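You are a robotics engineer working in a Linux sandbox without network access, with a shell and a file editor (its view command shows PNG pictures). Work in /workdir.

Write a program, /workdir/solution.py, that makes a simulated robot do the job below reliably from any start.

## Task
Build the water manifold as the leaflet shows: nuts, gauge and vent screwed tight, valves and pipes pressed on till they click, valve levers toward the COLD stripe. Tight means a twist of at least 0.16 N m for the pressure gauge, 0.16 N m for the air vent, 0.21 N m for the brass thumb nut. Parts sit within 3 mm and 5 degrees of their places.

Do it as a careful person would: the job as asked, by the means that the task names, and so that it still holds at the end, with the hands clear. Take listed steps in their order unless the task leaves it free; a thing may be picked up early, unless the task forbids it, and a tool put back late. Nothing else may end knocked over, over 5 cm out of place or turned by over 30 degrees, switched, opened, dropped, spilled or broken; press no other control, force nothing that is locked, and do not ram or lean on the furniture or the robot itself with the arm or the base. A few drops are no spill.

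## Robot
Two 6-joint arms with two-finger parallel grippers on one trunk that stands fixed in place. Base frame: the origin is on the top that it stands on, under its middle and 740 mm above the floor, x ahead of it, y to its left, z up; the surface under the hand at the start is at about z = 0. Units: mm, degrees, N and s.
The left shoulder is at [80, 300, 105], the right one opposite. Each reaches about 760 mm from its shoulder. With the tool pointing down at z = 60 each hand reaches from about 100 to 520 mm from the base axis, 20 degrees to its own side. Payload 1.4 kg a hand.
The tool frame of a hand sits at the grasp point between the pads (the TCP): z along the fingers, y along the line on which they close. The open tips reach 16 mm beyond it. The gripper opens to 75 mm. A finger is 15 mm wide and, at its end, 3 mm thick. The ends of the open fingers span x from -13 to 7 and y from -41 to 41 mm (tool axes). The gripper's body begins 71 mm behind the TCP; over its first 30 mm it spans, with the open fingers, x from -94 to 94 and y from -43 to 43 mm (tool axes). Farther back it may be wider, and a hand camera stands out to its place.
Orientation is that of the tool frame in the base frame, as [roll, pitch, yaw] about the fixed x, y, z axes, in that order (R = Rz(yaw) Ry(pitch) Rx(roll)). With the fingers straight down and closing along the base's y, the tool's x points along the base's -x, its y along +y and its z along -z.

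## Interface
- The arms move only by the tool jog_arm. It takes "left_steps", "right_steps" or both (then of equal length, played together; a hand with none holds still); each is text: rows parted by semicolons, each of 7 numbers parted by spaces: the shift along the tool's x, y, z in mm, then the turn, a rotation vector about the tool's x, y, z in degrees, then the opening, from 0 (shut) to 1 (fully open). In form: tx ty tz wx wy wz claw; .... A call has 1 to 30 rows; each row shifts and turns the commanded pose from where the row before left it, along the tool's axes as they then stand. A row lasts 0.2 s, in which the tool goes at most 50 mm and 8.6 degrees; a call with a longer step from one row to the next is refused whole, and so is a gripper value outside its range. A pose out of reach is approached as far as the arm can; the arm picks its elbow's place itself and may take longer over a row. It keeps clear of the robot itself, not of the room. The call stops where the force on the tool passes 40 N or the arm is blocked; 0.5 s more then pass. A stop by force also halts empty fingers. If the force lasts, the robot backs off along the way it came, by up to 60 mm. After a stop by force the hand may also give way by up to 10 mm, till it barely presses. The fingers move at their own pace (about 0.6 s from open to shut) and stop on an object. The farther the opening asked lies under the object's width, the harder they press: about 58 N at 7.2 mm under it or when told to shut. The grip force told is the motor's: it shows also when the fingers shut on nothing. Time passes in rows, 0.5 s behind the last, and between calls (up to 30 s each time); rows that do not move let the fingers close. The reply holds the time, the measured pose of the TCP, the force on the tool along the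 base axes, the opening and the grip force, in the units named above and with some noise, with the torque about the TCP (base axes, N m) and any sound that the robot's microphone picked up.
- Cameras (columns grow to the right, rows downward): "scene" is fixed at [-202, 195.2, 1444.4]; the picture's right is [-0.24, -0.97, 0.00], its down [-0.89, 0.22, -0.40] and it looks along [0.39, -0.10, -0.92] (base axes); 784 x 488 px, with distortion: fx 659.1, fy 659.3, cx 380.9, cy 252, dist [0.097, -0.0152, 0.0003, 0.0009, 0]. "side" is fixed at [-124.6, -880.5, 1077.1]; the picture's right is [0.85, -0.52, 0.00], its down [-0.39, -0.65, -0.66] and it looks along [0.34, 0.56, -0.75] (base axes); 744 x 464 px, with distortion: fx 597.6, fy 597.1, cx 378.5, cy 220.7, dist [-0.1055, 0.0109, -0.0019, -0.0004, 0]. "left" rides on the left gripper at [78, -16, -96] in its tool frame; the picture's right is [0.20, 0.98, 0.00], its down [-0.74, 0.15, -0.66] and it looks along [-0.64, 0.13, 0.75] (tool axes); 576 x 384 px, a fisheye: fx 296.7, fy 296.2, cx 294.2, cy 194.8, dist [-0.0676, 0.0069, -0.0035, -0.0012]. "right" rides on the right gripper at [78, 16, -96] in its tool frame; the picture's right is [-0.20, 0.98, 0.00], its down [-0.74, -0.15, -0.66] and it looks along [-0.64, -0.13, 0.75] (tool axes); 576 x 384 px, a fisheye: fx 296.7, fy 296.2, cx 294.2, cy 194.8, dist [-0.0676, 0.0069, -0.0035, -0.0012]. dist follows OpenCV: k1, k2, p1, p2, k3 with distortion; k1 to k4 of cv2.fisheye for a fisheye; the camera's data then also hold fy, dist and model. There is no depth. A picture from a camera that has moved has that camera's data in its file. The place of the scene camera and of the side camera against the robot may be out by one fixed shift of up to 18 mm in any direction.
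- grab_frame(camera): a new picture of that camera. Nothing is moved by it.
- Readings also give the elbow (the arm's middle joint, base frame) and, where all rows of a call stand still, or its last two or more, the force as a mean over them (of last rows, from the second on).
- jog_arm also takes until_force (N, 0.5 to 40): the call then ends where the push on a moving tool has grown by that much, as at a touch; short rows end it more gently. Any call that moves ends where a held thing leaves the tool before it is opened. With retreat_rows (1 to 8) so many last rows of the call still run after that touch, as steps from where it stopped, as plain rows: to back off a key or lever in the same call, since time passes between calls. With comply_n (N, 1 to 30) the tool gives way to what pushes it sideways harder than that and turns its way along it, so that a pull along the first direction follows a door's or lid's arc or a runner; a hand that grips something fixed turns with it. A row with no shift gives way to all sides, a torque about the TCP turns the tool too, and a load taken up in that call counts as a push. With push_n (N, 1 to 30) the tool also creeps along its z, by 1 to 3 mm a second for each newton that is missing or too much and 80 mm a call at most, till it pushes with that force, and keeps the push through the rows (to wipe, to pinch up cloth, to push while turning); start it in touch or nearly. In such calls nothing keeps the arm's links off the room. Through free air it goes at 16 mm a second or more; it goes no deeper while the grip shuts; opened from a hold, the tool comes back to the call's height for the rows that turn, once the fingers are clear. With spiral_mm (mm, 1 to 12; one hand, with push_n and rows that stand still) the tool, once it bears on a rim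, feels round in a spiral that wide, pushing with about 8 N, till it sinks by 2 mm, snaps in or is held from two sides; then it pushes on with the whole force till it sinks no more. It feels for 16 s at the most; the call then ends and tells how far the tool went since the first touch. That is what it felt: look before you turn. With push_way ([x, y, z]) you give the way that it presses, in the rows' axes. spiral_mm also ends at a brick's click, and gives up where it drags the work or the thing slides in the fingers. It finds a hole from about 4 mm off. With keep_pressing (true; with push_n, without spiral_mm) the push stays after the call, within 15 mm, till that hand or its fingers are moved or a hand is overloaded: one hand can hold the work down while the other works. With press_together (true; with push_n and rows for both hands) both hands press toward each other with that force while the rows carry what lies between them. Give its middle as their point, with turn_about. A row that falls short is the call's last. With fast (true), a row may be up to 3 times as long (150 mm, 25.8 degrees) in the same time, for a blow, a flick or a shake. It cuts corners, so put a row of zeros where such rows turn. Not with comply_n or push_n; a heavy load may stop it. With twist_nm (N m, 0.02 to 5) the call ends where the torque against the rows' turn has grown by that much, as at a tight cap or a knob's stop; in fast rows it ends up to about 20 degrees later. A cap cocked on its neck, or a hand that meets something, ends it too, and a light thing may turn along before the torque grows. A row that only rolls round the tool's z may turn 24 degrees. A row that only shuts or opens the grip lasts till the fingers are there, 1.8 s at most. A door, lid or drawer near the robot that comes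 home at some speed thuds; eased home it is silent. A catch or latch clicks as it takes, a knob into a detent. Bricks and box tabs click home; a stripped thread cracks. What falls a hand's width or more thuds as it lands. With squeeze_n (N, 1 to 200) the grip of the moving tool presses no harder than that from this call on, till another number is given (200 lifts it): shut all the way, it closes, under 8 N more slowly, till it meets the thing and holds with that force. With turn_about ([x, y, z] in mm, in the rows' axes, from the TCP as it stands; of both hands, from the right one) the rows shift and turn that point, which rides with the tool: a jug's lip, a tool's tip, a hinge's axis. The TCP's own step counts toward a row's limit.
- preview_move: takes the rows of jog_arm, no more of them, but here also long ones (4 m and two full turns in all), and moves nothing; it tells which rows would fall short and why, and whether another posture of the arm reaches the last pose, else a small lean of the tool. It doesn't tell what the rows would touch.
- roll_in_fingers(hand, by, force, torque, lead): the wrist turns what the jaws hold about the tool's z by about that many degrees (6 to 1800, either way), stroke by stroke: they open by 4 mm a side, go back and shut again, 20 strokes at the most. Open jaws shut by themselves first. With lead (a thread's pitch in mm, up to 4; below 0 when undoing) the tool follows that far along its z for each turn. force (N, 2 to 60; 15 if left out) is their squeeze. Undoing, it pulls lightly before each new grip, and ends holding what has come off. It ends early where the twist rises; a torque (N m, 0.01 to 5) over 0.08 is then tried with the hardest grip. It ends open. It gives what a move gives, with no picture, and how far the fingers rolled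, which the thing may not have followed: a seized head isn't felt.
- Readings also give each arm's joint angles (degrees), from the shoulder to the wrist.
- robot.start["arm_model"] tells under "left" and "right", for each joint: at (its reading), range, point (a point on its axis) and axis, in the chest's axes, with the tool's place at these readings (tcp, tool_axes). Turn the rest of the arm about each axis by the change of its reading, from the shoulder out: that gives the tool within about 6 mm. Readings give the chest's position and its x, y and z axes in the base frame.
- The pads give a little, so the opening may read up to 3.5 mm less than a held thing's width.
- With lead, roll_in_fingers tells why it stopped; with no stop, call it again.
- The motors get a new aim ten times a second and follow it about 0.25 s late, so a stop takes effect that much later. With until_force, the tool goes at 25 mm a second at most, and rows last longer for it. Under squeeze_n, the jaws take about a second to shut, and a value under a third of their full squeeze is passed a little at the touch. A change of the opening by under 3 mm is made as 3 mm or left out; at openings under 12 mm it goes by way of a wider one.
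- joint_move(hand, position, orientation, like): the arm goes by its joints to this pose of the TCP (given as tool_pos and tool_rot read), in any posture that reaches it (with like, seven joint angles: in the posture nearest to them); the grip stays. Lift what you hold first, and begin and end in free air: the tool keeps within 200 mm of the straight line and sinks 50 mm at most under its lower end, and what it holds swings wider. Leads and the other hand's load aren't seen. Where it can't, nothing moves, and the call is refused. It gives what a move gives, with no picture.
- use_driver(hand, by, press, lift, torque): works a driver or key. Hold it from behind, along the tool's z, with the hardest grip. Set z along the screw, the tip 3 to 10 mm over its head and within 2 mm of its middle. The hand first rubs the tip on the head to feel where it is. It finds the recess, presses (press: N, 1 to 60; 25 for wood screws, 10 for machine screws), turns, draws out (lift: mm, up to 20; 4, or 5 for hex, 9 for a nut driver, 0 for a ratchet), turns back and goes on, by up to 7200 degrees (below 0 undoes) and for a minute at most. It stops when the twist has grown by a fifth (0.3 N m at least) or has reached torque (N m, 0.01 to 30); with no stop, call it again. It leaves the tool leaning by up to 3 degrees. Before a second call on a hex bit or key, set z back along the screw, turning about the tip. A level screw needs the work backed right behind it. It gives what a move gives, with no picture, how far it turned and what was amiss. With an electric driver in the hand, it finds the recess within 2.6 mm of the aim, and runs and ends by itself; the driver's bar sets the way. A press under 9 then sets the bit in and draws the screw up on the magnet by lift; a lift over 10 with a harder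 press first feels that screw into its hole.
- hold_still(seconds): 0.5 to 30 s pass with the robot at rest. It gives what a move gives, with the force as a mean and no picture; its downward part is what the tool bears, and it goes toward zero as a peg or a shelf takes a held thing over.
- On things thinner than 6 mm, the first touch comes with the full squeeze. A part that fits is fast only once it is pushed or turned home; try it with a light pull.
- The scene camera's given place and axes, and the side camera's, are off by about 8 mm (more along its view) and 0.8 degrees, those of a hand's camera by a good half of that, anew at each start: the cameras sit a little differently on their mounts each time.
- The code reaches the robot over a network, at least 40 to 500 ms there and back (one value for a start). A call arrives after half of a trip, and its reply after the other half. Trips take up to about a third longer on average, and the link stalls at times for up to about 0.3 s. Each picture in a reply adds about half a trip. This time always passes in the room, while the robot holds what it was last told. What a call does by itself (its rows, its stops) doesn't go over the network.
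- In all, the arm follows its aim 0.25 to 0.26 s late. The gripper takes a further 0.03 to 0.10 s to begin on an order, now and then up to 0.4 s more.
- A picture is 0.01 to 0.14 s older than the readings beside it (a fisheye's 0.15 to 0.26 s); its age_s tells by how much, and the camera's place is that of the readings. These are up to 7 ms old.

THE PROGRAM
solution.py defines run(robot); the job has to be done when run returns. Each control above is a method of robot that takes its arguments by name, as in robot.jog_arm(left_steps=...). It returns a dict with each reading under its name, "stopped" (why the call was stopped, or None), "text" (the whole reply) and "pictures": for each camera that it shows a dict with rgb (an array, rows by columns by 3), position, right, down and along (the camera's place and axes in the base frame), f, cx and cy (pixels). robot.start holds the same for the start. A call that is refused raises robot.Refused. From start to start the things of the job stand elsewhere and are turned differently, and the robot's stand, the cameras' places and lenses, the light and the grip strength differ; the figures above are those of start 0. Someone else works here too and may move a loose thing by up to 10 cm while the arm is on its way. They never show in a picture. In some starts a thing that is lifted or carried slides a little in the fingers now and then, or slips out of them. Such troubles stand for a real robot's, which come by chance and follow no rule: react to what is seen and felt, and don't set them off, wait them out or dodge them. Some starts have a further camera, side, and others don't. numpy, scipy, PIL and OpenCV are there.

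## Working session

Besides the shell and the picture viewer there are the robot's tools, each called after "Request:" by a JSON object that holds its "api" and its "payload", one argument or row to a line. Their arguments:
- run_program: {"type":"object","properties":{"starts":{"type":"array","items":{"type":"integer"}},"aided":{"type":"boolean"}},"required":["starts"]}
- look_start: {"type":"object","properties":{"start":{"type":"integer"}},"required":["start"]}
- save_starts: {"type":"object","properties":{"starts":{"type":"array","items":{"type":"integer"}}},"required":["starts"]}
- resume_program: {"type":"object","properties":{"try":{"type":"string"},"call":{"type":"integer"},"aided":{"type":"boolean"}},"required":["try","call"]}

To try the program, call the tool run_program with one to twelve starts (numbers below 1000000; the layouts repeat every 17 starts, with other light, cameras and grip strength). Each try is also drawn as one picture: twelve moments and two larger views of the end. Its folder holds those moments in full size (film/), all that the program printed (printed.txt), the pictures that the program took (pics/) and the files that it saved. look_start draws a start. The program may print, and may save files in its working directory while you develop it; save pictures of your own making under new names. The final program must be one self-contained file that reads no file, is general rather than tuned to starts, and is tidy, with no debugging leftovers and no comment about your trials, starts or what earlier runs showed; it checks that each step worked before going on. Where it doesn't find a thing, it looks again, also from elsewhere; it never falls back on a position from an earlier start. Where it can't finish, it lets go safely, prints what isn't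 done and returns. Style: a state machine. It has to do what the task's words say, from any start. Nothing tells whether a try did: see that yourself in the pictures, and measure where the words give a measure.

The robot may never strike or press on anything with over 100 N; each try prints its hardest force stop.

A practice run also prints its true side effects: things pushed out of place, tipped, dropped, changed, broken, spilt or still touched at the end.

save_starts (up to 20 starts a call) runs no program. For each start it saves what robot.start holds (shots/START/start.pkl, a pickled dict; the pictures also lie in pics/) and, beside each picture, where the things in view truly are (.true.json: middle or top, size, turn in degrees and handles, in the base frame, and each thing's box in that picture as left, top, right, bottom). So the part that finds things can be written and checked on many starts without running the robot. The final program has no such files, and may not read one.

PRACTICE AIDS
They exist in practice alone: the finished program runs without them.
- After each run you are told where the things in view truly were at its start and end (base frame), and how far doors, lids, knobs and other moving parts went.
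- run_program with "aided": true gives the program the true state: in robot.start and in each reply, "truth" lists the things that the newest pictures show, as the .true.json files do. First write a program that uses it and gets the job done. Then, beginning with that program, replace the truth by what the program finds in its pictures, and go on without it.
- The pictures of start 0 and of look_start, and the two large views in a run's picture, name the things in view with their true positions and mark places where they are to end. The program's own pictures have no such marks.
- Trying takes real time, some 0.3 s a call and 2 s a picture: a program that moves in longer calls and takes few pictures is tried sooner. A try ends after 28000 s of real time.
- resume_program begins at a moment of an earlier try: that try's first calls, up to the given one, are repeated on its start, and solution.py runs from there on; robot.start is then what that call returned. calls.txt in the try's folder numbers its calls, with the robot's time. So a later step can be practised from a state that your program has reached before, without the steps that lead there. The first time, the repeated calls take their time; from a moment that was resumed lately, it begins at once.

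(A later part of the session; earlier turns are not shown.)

View /workdir/v/a.png

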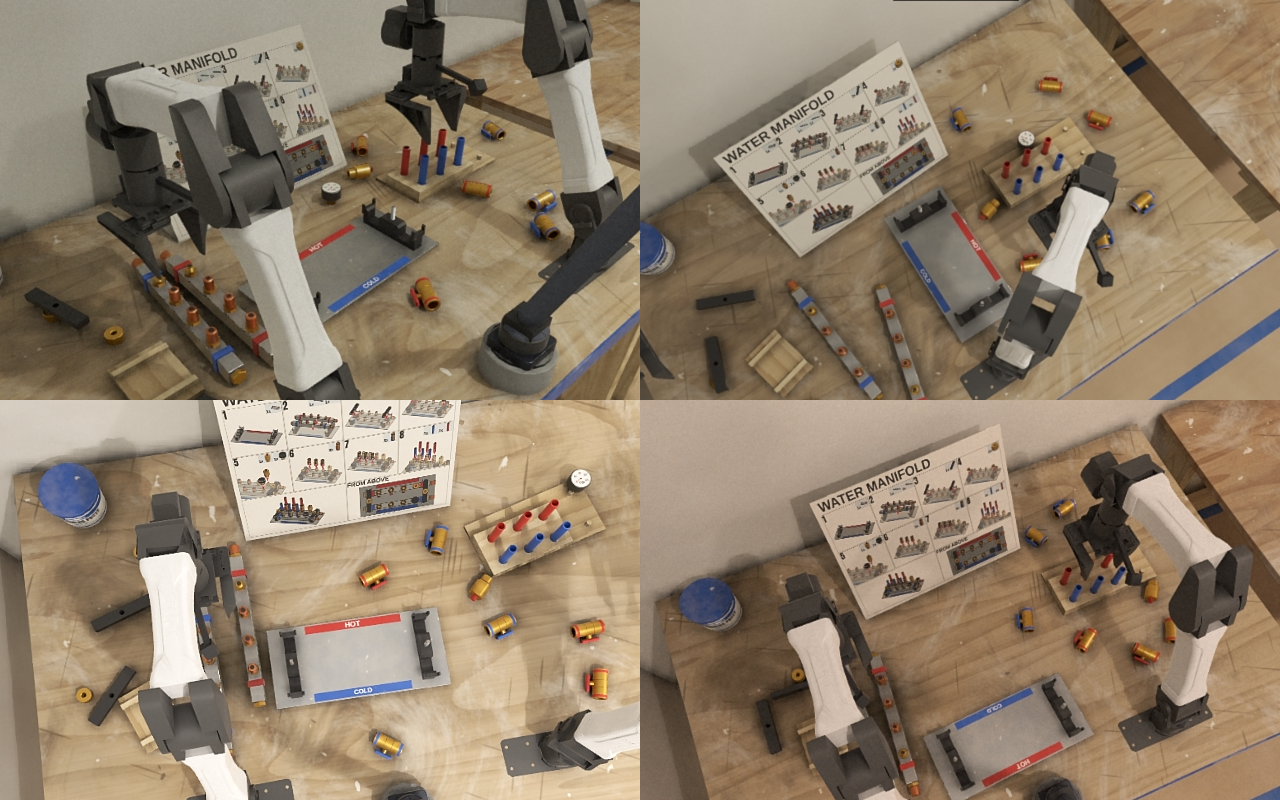

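```bash
cd /workdir && wc -l src/* && cat src/01_geometry.py src/02_arm.py src/04_parts.py
```

```text
   124 src/01_geometry.py
   117 src/02_arm.py
   344 src/03_vision.py
   227 src/04_parts.py
   173 src/05_terrain.py
   301 src/06_hand.py
   175 src/07_recognition.py
   303 src/08_bench.py
   198 src/09_planning.py
   211 src/10_skills.py
   211 src/11_joints.py
   326 src/12_machine.py
  2710 total
"""Builds the water manifold of the leaflet with two arms and their hand cameras.

Lengths are in mm and angles in degrees. A pose is a 4 x 4 matrix. World poses refer to the
table top; "read" poses are those that the robot reports and takes, which are a little off.
"""
import enum
import functools
import itertools
import time
from dataclasses import dataclass, field

import cv2
import numpy as np
from scipy.spatial import ConvexHull
from scipy.spatial.transform import Rotation

cv2.setNumThreads(1)


# ---------------------------------------------------------------------------------- geometry

UP = np.array([0.0, 0.0, 1.0])


def norm(v):
    return np.linalg.norm(v, axis=-1)


def unit(v):
    v = np.asarray(v, float)
    return v / (norm(v)[..., None] + 1e-12)


def wrap(angle):
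    return (angle + 180.0) % 360.0 - 180.0


def shift(x=0.0, y=0.0, z=0.0):
    T = np.zeros(np.broadcast(x, y, z).shape + (4, 4)) + np.eye(4)
    T[..., 0, 3], T[..., 1, 3], T[..., 2, 3] = x, y, z
    return T


def turn(axis, angle):
    """The pose turned about the x, y or z axis; an array of angles gives an array of poses."""
    i, j = {"x": (1, 2), "y": (2, 0), "z": (0, 1)}[axis]
    a = np.radians(angle)
    T = np.zeros(np.shape(a) + (4, 4)) + np.eye(4)
    T[..., i, i] = T[..., j, j] = np.cos(a)
    T[..., j, i] = np.sin(a)
    T[..., i, j] = -T[..., j, i]
    return T


def twist(x):
    """The pose of a shift x[:3] and a rotation vector x[3:]."""
    T = shift(*x[:3])
    T[:3, :3] = cv2.Rodrigues(np.radians(np.asarray(x[3:], float)))[0]
    return T


def untwist(T):
    return np.r_[T[:3, 3], Rotation.from_matrix(T[:3, :3]).as_rotvec(degrees=True)]


def inv(T):
    out = np.zeros_like(T) + np.eye(4)
    out[..., :3, :3] = np.swapaxes(T[..., :3, :3], -1, -2)
    out[..., :3, 3:] = -out[..., :3, :3] @ T[..., :3, 3:]
    return out


def apply(T, points):
    """Points carried by a pose, or an array of points carried by each of many poses."""
    moved = np.asarray(points, float) @ np.swapaxes(T[..., :3, :3], -1, -2)
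    return moved + (T[:3, 3] if T.ndim == 2 else T[..., None, :3, 3])


def gap(A, B):
    """Distance and angle between two poses."""
    d = untwist(inv(A) @ B)
    return norm(d[:3]), norm(d[3:])


def angle_between(a, b):
    return np.degrees(np.arccos(np.clip((unit(a) * unit(b)).sum(-1), -1.0, 1.0)))


def heading(v):
    return np.degrees(np.arctan2(v[..., 1], v[..., 0]))


def levelled(T):
    """The pose set flat on the table."""
    return shift(*T[:2, 3]) @ turn("z", heading(T[:3, 0]))


def turned_about(point, rotvec):
    """The world motion that turns things about a point."""
    return shift(*point) @ twist(np.r_[0, 0, 0, rotvec]) @ shift(*-np.asarray(point))


def swing(a, b):
    """The shortest rotation vector that takes direction a to direction b."""
    return unit(np.cross(a, b)) * angle_between(a, b)


def grid(*axes):
    return np.array(list(itertools.product(*axes)), float)


def ring(radius, z, count, centre=(0.0, 0.0), phase=0.0):
    a = np.radians(phase + np.arange(count) * 360.0 / count)
    return np.c_[centre[0] + radius * np.cos(a), centre[1] + radius * np.sin(a), np.full(count, z)]


def thinned(points, spacing):
    """Some of the points, no two closer than the spacing, the outermost first."""
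    points = points[np.argsort(-norm(points - points.mean(0)))]
    kept = []
    while len(points):
        kept.append(points[0])
        points = points[norm(points - points[0]) > spacing]
    return np.array(kept)


# -------------------------------------------------------------------------------- kinematics

SIDE = {"left": 1, "right": -1}
LIMITS = np.array([[-148, 173], [-88, 118], [2, 175], [-88, 88], [2, 178], [-118, 118]], float)
UPPER_ARM, FOREARM, FOREARM_BEND = 264.0, np.hypot(245, 60), np.degrees(np.arctan2(60, 245))
WRIST_LINK = 73.9
TOOL = np.array([44.0, 0.0, 166.3])
HOME = np.array([0.0, 25.0, 75.0, 81.0, 90.0, 0.0])
LINK_MASSES = ((1, 1.3, (0, 0, 130)), (2, 1.0, (-50, 0, 130)), (3, 0.45, (0, 0, 50)),
               (4, 0.4, (0, 0, 20)), (5, 0.75, (5, 0, 75)))


def shoulder(side):
    return np.array([60.0, 300.0 * side, 105.0])


def link_frames(side, q):
    """The poses of the six links and of the tool."""
    q = np.moveaxis(np.asarray(q, float), -1, 0)
    steps = (shift(*shoulder(side)) @ turn("z", -side * q[0]),
             shift(20) @ turn("y", q[1]),
             shift(z=UPPER_ARM) @ turn("y", q[2]),
             shift(-60, 0, 245) @ turn("y", q[3]),
             shift(z=WRIST_LINK) @ turn("x", -side * (q[4] - 90)),
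             turn("z", -side * q[5]),
             shift(*TOOL))
    return list(itertools.accumulate(steps, np.matmul))


def forward(side, q):
    return link_frames(side, q)[-1]


def inverse(side, T):
    """The joint angles for tool poses; NaN where they are out of reach."""
    wrist = T[..., :3, 3] - T[..., :3, :3] @ TOOL - shoulder(side)
    azimuth = heading(wrist)
    R = turn("z", -azimuth) @ T
    lean = -np.degrees(np.arcsin(np.clip(R[..., 1, 2], -1, 1)))
    pitch = np.arctan2(R[..., 0, 2], R[..., 2, 2]) % (2 * np.pi)
    roll = heading((turn("x", -lean) @ turn("y", -np.degrees(pitch)) @ R)[..., 0])
    r = norm(wrist[..., :2]) - 20 - WRIST_LINK * np.sin(pitch)
    h = wrist[..., 2] - WRIST_LINK * np.cos(pitch)
    cosine = (r * r + h * h - UPPER_ARM ** 2 - FOREARM ** 2) / (2 * UPPER_ARM * FOREARM)
    bend = np.arccos(np.where(np.abs(cosine) <= 1, cosine, np.nan))
    q2 = np.degrees(np.arctan2(r, h)
                    - np.arctan2(FOREARM * np.sin(bend), UPPER_ARM + FOREARM * np.cos(bend)))
    q3 = np.degrees(bend) + FOREARM_BEND
    return np.stack([-side * azimuth, q2, q3, np.degrees(pitch) - q2 - q3,
                     90 - side * lean, -side * roll], -1)


def margin(q):
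    """How far the joints are from their nearest limit."""
    return np.nan_to_num(np.minimum(q - LIMITS[:, 0], LIMITS[:, 1] - q).min(-1), nan=-99.0)


def joint_axes(side, frames):
    signs = (-side, 1, 1, 1, -side, -side)
    return np.array([s * F[:3, k] for F, k, s in zip(frames, (2, 1, 1, 1, 0, 2), signs)])


def jacobian(side, q, point):
    """For each joint, how a point of the tool moves (m) and turns when that joint turns by 1 rad."""
    frames = link_frames(side, q)
    axes, pivots = joint_axes(side, frames), np.array([F[:3, 3] for F in frames[:6]])
    return np.c_[np.cross(axes, (apply(frames[6], point) - pivots) / 1000), axes]


def gravity_torque(side, q):
    frames = link_frames(side, q)
    axes, pivots = joint_axes(side, frames), np.array([F[:3, 3] for F in frames[:6]])
    torque = np.zeros(6)
    for link, mass, centre in LINK_MASSES:
        arm = (apply(frames[link], centre) - pivots)[:link + 1] / 1000
        torque[:link + 1] += 9.81 * mass * (arm[:, 1] * -axes[:link + 1, 0]
                                            + arm[:, 0] * axes[:link + 1, 1])
    return torque


class Arm:
    """An arm as it truly is: its joints' zeros, its stand and its tool's length are a little off."""

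    USUAL = np.array([-0.15, 0.25, -0.2, 0, -0.2, 0.15, 0, 0.8, 1.8, 0, -0.65, -1.4])
    SPREAD = np.array([0.35, 0.6, 0.45, 2.3, 0.8, 1.8, 1.5, 1.2, 1.5, 0.4, 0.55, 0.7])
    FLEX = np.array([0, 0.02, 0.13, 0, 0, 0])
    PLAY = np.array([0.13, 0, 0, 0.14, 0.14, 0.14])

    def __init__(self, side, errors=USUAL):
        self.side, self.tip = side, shift(z=errors[11])
        self.zeros = errors[:6] + self.sag(HOME, 0.0)
        tilt = turned_about(shoulder(side), np.r_[errors[9:11], 0])
        astray = tilt @ forward(side, HOME + self.zeros) @ self.tip - forward(side, HOME)
        self.stand = shift(*(errors[6:9] * [1, side, 1] - astray[:3, 3])) @ tilt
        self.offsets = errors[:6]

    def sag(self, q, slack):
        """How far the links lie from their motors; slack is the first joint's, from -1 to 1."""
        torque = gravity_torque(self.side, q)
        return self.FLEX * torque + self.PLAY * np.r_[slack, np.tanh(torque[1:] / 0.1)]

    def frames(self, q):
        """World poses of the links and the tool for many joint readings, good for planning."""
        return [self.stand @ F for F in link_frames(self.side, q + self.zeros)]

    def solve(self, T):
        """Joint readings for many world poses of the tool, good for planning."""
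        return inverse(self.side, inv(self.stand) @ T @ inv(self.tip)) - self.zeros

    def tool(self, q, slack=0.0):
        return self.stand @ forward(self.side, q + self.offsets + self.sag(q, slack)) @ self.tip

    def exact(self, T, slack=0.0):
        q = self.solve(T)
        return q + self.zeros - self.offsets - self.sag(q, slack)


# ------------------------------------------------------------------------------------- parts

ALONG_X, ALONG_Y = turn("y", 90), turn("x", -90)
SADDLE_X, BAR_Y, SADDLE_FLOOR, STUD_TOP = 128.0, 37.5, 16.0, 67.0
STUB_XS, NIPPLE_X = (-84.0, -28.0, 28.0), 84.0
FINGER_SECTIONS = ((16, 5.0, 5.8, -4.0, 0.0, 2.8), (12.5, 8.5, 5.6, -9.6, 0.2, 3.8),
                   (-8.4, 10.3, 5.4, -27.7, 0.8, 7.5), (-21.2, 6.0, 5.6, -39.7, 1.8, 12.3),
                   (-48, 6.1, 5.5, -63.9, 3.5, 23.8), (-62, 8.0, 7.5, -70.0, 3.5, 45.0))


def finger_corners(opening, s):
    """The four corners of each section of one finger, in the tool's frame."""
    return np.array([[(front, s * (opening / 2 + inner), z), (edge, s * (opening / 2 + outer), z),
                      (back, s * (opening / 2 + inner + 2), z), (back, s * (opening / 2 + inner), z)]
                     for z, front, edge, back, inner, outer in FINGER_SECTIONS])


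@functools.cache
def gripper_solids(opening):
    solids = [box((-94, 2), (-48, 48), (-100, -60), BLACK, traced=False)]
    for s in (-1, 1):
        solids += [Solid(np.vstack(pair), BLACK, traced=k < 4)
                   for k, pair in enumerate(itertools.pairwise(finger_corners(opening, s)))]
    return solids


ARM_SOLIDS = [[box(*spans, BLACK, traced=False)] for spans in (
    ((-45, 65), (-45, 45), (-100, 45)), ((-45, 45), (-48, 48), (-45, 305)), ((-100, 40), (-45, 45), (-40, 285)),
    ((-45, 45), (-50, 50), (-40, 110)), ((-100, 5), (-50, 50), (-190, -50)), ((0, 100), (-40, 40), (-125, -85)))]
STAND = [drum(125, (0, 40), BLACK, shift(-5), 12, traced=False),
         *(box((5, 105), (s * 195, s * 405), (0, 8), BLACK, traced=False) for s in (-1, 1)),
         *(drum(110, (0, 150), BLACK, shift(60, s * 300), 12, traced=False) for s in (-1, 1))]


def arm_bodies(side, q):
    """Rough boxes round the links of an arm, to know what it hides in a picture."""
    frames = link_frames(side, q)
    return list(zip([*ARM_SOLIDS, gripper_solids(75)], frames[:4] + 3 * frames[6:]))


def grips(point, spins, tilts, width, depth=6.0, cost=0.0, frame=np.eye(4)):
    """Grips round a point of a part, from above its z axis or tilted about the closing line.

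    The point lies between the pads by the given depth beyond the TCP; with no depth, the lowest
    corner of the fingertips is level with it.
    """
    spin, tilt = grid(spins, tilts).T
    poses = shift(*point) @ frame @ turn("z", spin) @ turn("y", 180 - tilt) @ shift(1.0, 0.0, -(depth or 12))
    if depth is None:
        poses[:, 2, 3] += point[2] - apply(poses, finger_corners(width, 1).reshape(-1, 3))[..., 2].min(1)
    return [(T, width, cost) for T in poses]


class Kind:
    """A sort of part: its shape, the ways it can lie and be gripped, and the turns that don't matter.

    A rest is its pose when it lies at the table's origin, and a lean one in which it is propped up.
    Marks are the places of its colours by which it is first noticed. A stop is a pose in which it
    may be let go on the table, with the rest that it then comes to.
    """

    def __init__(self, name, solids, rests, marks, holds=(), spins=1, flip=None, yaw_step=15, leans=(),
                 stops=None, weight=0.9):
        self.name, self.solids, self.marks, self.weight = name, solids, marks, weight
        self.rests, self.plain_rests = [*rests, *leans], len(rests)
        self.stops = stops or [(rest, rest) for rest in rests[:2]]
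        self.round, self.yaw_step = spins > 2, yaw_step
        corners = np.vstack([solid.points for solid in solids])
        self.middle = (corners.min(0) + corners.max(0)) / 2
        self.top, self.radius = corners[:, 2].max(), norm(corners - self.middle).max()
        self.symmetries = turn("z", np.arange(spins) * 360 / spins)
        if flip is not None:
            over = turned_about(self.middle * UP, 180 * np.array(flip))
            self.symmetries = np.concatenate([self.symmetries, self.symmetries @ over])
        self.grips, self.widths, self.grip_costs = (np.array([hold[k] for hold in holds]) for k in range(3))
        self.skin = Skin(solids, np.clip(self.radius / 11, 2.2, 5.0))
        self.hull = thinned(np.vstack([corners, self.skin.points]), 9.0)

    def resting(self, T):
        """The plain rest on the table that is nearest to a pose, and whether it is close to it."""
        if self.round and abs(T[2, 2]) < 0.97:
            T = T @ turn("z", heading(T[2, :2]) + 180)
        poses, rests = T @ self.symmetries, np.array(self.rests[:self.plain_rests])
        leans = angle_between(poses[:, None, 2, :3], rests[:, 2, :3]) + 1e-6 * np.arange(len(poses))[:, None]
        i, j = np.unravel_index(leans.argmin(), leans.shape)
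        middle = apply(poses[i], self.middle)
        level = turned_about(middle, swing(poses[i, :3, :3] @ rests[j, 2, :3], UP)) @ poses[i]
        drop = middle[2] - apply(rests[j], self.middle)[2]
        if leans[i, j] < 7 and abs(drop) < 3.5:
            return shift(z=-drop) @ level, True
        return poses[i], False


def lying(height, middle, roll=0.0):
    """The rest of a part whose z axis lies level, along the table's x."""
    return shift(z=height) @ turn("x", roll) @ ALONG_X @ shift(z=-middle)


def on_table(solids, T):
    """The pose raised or lowered until the solids just touch the table."""
    return shift(z=-min(apply(T, solid.points)[:, 2].min() for solid in solids)) @ T


def plate_kind():
    """The plate's x runs toward the inlets and its y toward the HOT stripe."""
    solids = [box((-169.5, 169.5), (-77.8, 77.8), (5, 6), GREY),
              box((-95, 95), (59.1, 75), (6, 6.3), RED),
              box((-95, 95), (-75, -59.1), (6, 6.3), BLUE)]
    for x in (-SADDLE_X, SADDLE_X):
        def prism(section):
            return Solid([(x + dx, y, z) for dx in (-10.9, 10.9) for y, z in section], BLACK)

        block = (23.6, SADDLE_FLOOR), (23.6, 36), (19.6, 40)
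        post = (51.4, SADDLE_FLOOR), (51.4, 36), (55.5, 40), (61.8, 40), (61.8, SADDLE_FLOOR)
        solids += [box((x - 10.9, x + 10.9), (-61.8, 61.8), (6, SADDLE_FLOOR), BLACK),
                   prism([(s * y, z) for s in (-1, 1) for y, z in block]),
                   drum(8, (40, STUD_TOP), GREY, shift(x))]
        for s in (-1, 1):
            solids.append(prism([(s * y, z) for y, z in post]))
            solids += [box((x + k * 12, x + k * 15.8), (s * 56.3, s * 61.8), (30, 49.7), BLACK)
                       for k in (-1, 1)]
    marks = [(colour, (x, y, 6)) for colour, y in ((RED, 67), (BLUE, -67)) for x in (-50, -25, 0, 25, 50)]
    return Kind("plate", solids, [np.eye(4)], marks, yaw_step=4)


def bar_kind(colour):
    axis = shift(z=15.2) @ ALONG_X
    solids = [box((-145.3, 145.3), (-12.4, 12.4), (2.6, 27.3), WOOD, traced=False),
              box((-145.3, 145.3), (-12.4, 12.4), (27.3, 27.8), GREY),
              drum(24.3, (-153.9, -145.3), BRASS, axis, 6), drum(24.3, (145.3, 151.2), BRASS, axis, 6),
              drum(18.2, (151.2, 172.3), COPPER, axis), drum(11.6, (34.6, 43), BRASS, shift(NIPPLE_X))]
    solids += [box((s * 104.1, s * 115.8), (-14.9, 14.9), (0, 30.3), colour) for s in (-1, 1)]
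    solids += [drum(22.6, (27.8, 34.6), BRASS, shift(x), 6, 30) for x in (*STUB_XS, NIPPLE_X)]
    for x in STUB_XS:
        solids += [drum(15.7, (34.6, 52.6), COPPER, shift(x)), drum((15.7, 13), (52.6, 54), COPPER, shift(x)),
                   drum(8.4, (54, 54.2), BLACK, shift(x))]
    holds = [hold for x, cost in ((4, 0), (-22, 3), (30, 3), (-50, 10), (56, 10))
             for hold in grips((x, 0, 14), (0, 180), range(-30, 31, 10), 25, cost=cost)]
    holds += [hold for s in (-1, 1) for hold in grips((0, 3 * s, 15.2), (0, 180), (-20, 0, 20), 25, 12, 6,
                                                     turn("x", -90 * s))]
    rests = [on_table(solids, turn("x", roll)) for roll in (0, -90, 90)]
    stops = [(on_table(solids, turn("x", roll)), rests[0]) for roll in (0, -32, 32)]
    return Kind(f"{NAMES[colour]} bar", solids, rests, [(colour, (x, 0, 25)) for x in (-110, 110)],
                holds, yaw_step=3, stops=stops, weight=5.3)


def clamp_kind():
    solids = [box((-10.95, 10.95), (-60.8, 60.8), (0, 11.7), BLACK)]
    places = ((0, 0), (-14, 4), (14, 4), (-30, 16), (30, 16))
    holds = [hold for y, cost in places for hold in grips((0, y, 2.5), (90,), range(-40, 41, 10), 22, None, cost)]
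    holds += [hold for y, cost in places
              for hold in grips((-1, y, 5.85), (90, 270), (-30, -15, 0, 15, 30), 12, 16, cost, turn("y", -90))]
    rests = [np.eye(4), shift(z=11) @ ALONG_X @ shift(z=-6)]
    leans = [on_table(solids, turn("x", lean)) for lean in (-30, -14, 14, 30)]
    stops = [(rests[0], rests[0]), (on_table(solids, turn("y", 47)), shift(-4))]
    return Kind("clamp", solids, rests, [(BLACK, (0, 0, 6))], holds, 2, (0, 1, 0), 6, leans, stops)


def nut_kind():
    solids = [drum(27.2, (0.1, 13.9), BRASS), drum(7.5, (-0.1, 14.1), BLACK, traced=False)]
    holds = grips((0, 0, 3.5), (0,), (-40, -30, -20, -10, -5, 0, 5, 10, 20, 30, 40), 28, None)
    holds += grips((0, 0, 7), (0,), (-60, -55, 55, 60), 28, 10, 4)
    return Kind("nut", solids, [np.eye(4), lying(14, 7)], [(BRASS, (0, 0, 7))], holds, 24, (0, 1, 0),
                stops=[(np.eye(4), np.eye(4))])


def gauge_kind():
    solids = [drum(21.5, (0, 14.6), BRASS), drum(39.2, (14.6, 34.6), BLACK), drum(36.3, (34.6, 34.8), GREY)]
    holds = grips((0, 0, 26), (0,), range(-60, 61, 5), 40, 8)
    holds += grips((0, 0, 24), (0,), (-90, -75, 75, 90), 40, 8, 2)
    holds += grips((0, 0, 21), (0,), [s * tilt for s in (-1, 1) for tilt in (120, 130, 140, 150)], 40, 9, 2)
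    rests = [np.eye(4), lying(20, 24), shift(z=35) @ turn("y", 180)]
    return Kind("gauge", solids, rests, [(GREY, (0, 0, 35)), (BRASS, (0, 0, 7)), (BLACK, (0, 0, 24))], holds, 24,
                leans=[on_table(solids, turn("y", 58))])


def vent_kind():
    solids = [drum(20.8, (0, 15.2), BRASS), drum(29.4, (15.2, 43.6), BRASS),
              drum((29.4, 26.8), (43.6, 44.8), BRASS), drum(10.2, (44.8, 54.4), RED)]
    holds = grips((0, 0, 36), (0,), range(-60, 61, 5), 30, 7)
    holds += grips((0, 0, 30), (0,), [s * tilt for s in (-1, 1) for tilt in (75, 90, 105, 120, 135)], 30)
    leans = [shift(z=19) @ turn("y", lean) @ shift(z=-28) for lean in (70, 105)]
    return Kind("vent", solids, [np.eye(4), lying(15, 28)], [(BRASS, (0, 0, 26))], holds, 24, leans=leans)


def valve_kind(colour):
    """A valve is the same at both ends; its lever lies toward its -y, where the camera is to see it."""
    solids = [drum(24.4, (0.7, 55.3), BRASS), drum(25.2, (2.4, 7.2), colour), drum(25.2, (48.8, 53.6), colour),
              drum(15, (0.6, 55.4), BLACK, traced=False), drum(9.7, (-19, -12), BRASS, shift(z=28) @ ALONG_Y, 12),
              Solid([(s * x, y, 28 + k * z) for s in (-1, 1) for k in (-1, 1) for y in (-24.2, -18.9)
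                     for x, z in ((6, 13), (3.3, 15.7))], colour)]
    holds = [hold for spin, cost in ((90, 0), (70, 1), (110, 1))
             for hold in grips((0, 0, 44), (spin,), range(-30, 31, 10), 25, 4, cost)]
    holds += grips((0, -6.2, 36), (0, 180), range(-30, 31, 10), 37.5, cost=2)
    tilts = [s * tilt for s in (-1, 1) for tilt in (*range(30, 61, 5), 75, 90)]
    for roll in (-15, 15):
        holds += grips((0, 0, 36), (0, 180), tilts, 38.5, cost=2, frame=turn("z", roll) @ shift(y=-6.6))
        holds += grips((0, 0, 28), (90, 270), range(-45, 46, 15), 56, 12, 4, turn("z", roll) @ turn("y", -6 * roll))
    rests = [np.eye(4), lying(12.5, 28, 15)]
    return Kind(f"{NAMES[colour]} valve", solids, rests, [(BRASS, (0, 0, 28))], holds, 1, (0, 1, 0))


@functools.cache
def rack_kind(holes):
    """The rack with pipes in these holes."""
    pipes = [drum(15.7, (38, 87), colour, shift(x, y)) for colour, x, y in holes]
    return Kind("rack", RACK_WOOD + pipes, [np.eye(4)], [(colour, (x, y, 65)) for colour, x, y in holes[:3]],
                yaw_step=5)


def pipe_kind(colour):
    holds = [hold for z in (48, 62) for hold in grips((0, 0, z), (0,), range(-60, 61, 10), 16, 4)]
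    holds += grips((0, 0, 48), (0,), (-90, -75, -60, -50, 50, 60, 75, 90), 16, 9, 2)
    return Kind(f"{NAMES[colour]} pipe", [drum(15.7, (0.1, 79.9), colour)], [np.eye(4), lying(8, 40)],
                [(colour, (0, 0, 40))], holds, 24, (0, 1, 0), 10, weight=0.1)


NAMES = {RED: "red", BLUE: "blue"}
RACK_HOLES = tuple((colour, x, y) for colour, y in ((RED, 24), (BLUE, -24)) for x in (-55, 0, 55))
RACK_WOOD = [box((-82, 155), (-48, 76), (0, 8), WOOD, traced=False),
             box((-81, 81), (-45, 45), (8, 38), WOOD, traced=False),
             *(drum(12, (8, 22), WOOD, shift(125, y), 8, traced=False) for y in (-16, 44))]
PLATE, CLAMP, NUT, GAUGE, VENT = plate_kind(), clamp_kind(), nut_kind(), gauge_kind(), vent_kind()
BARS, VALVES, PIPES = ({colour: make(colour) for colour in NAMES} for make in (bar_kind, valve_kind, pipe_kind))
SMALL_KINDS = [CLAMP, NUT, GAUGE, VENT, *VALVES.values()]
```

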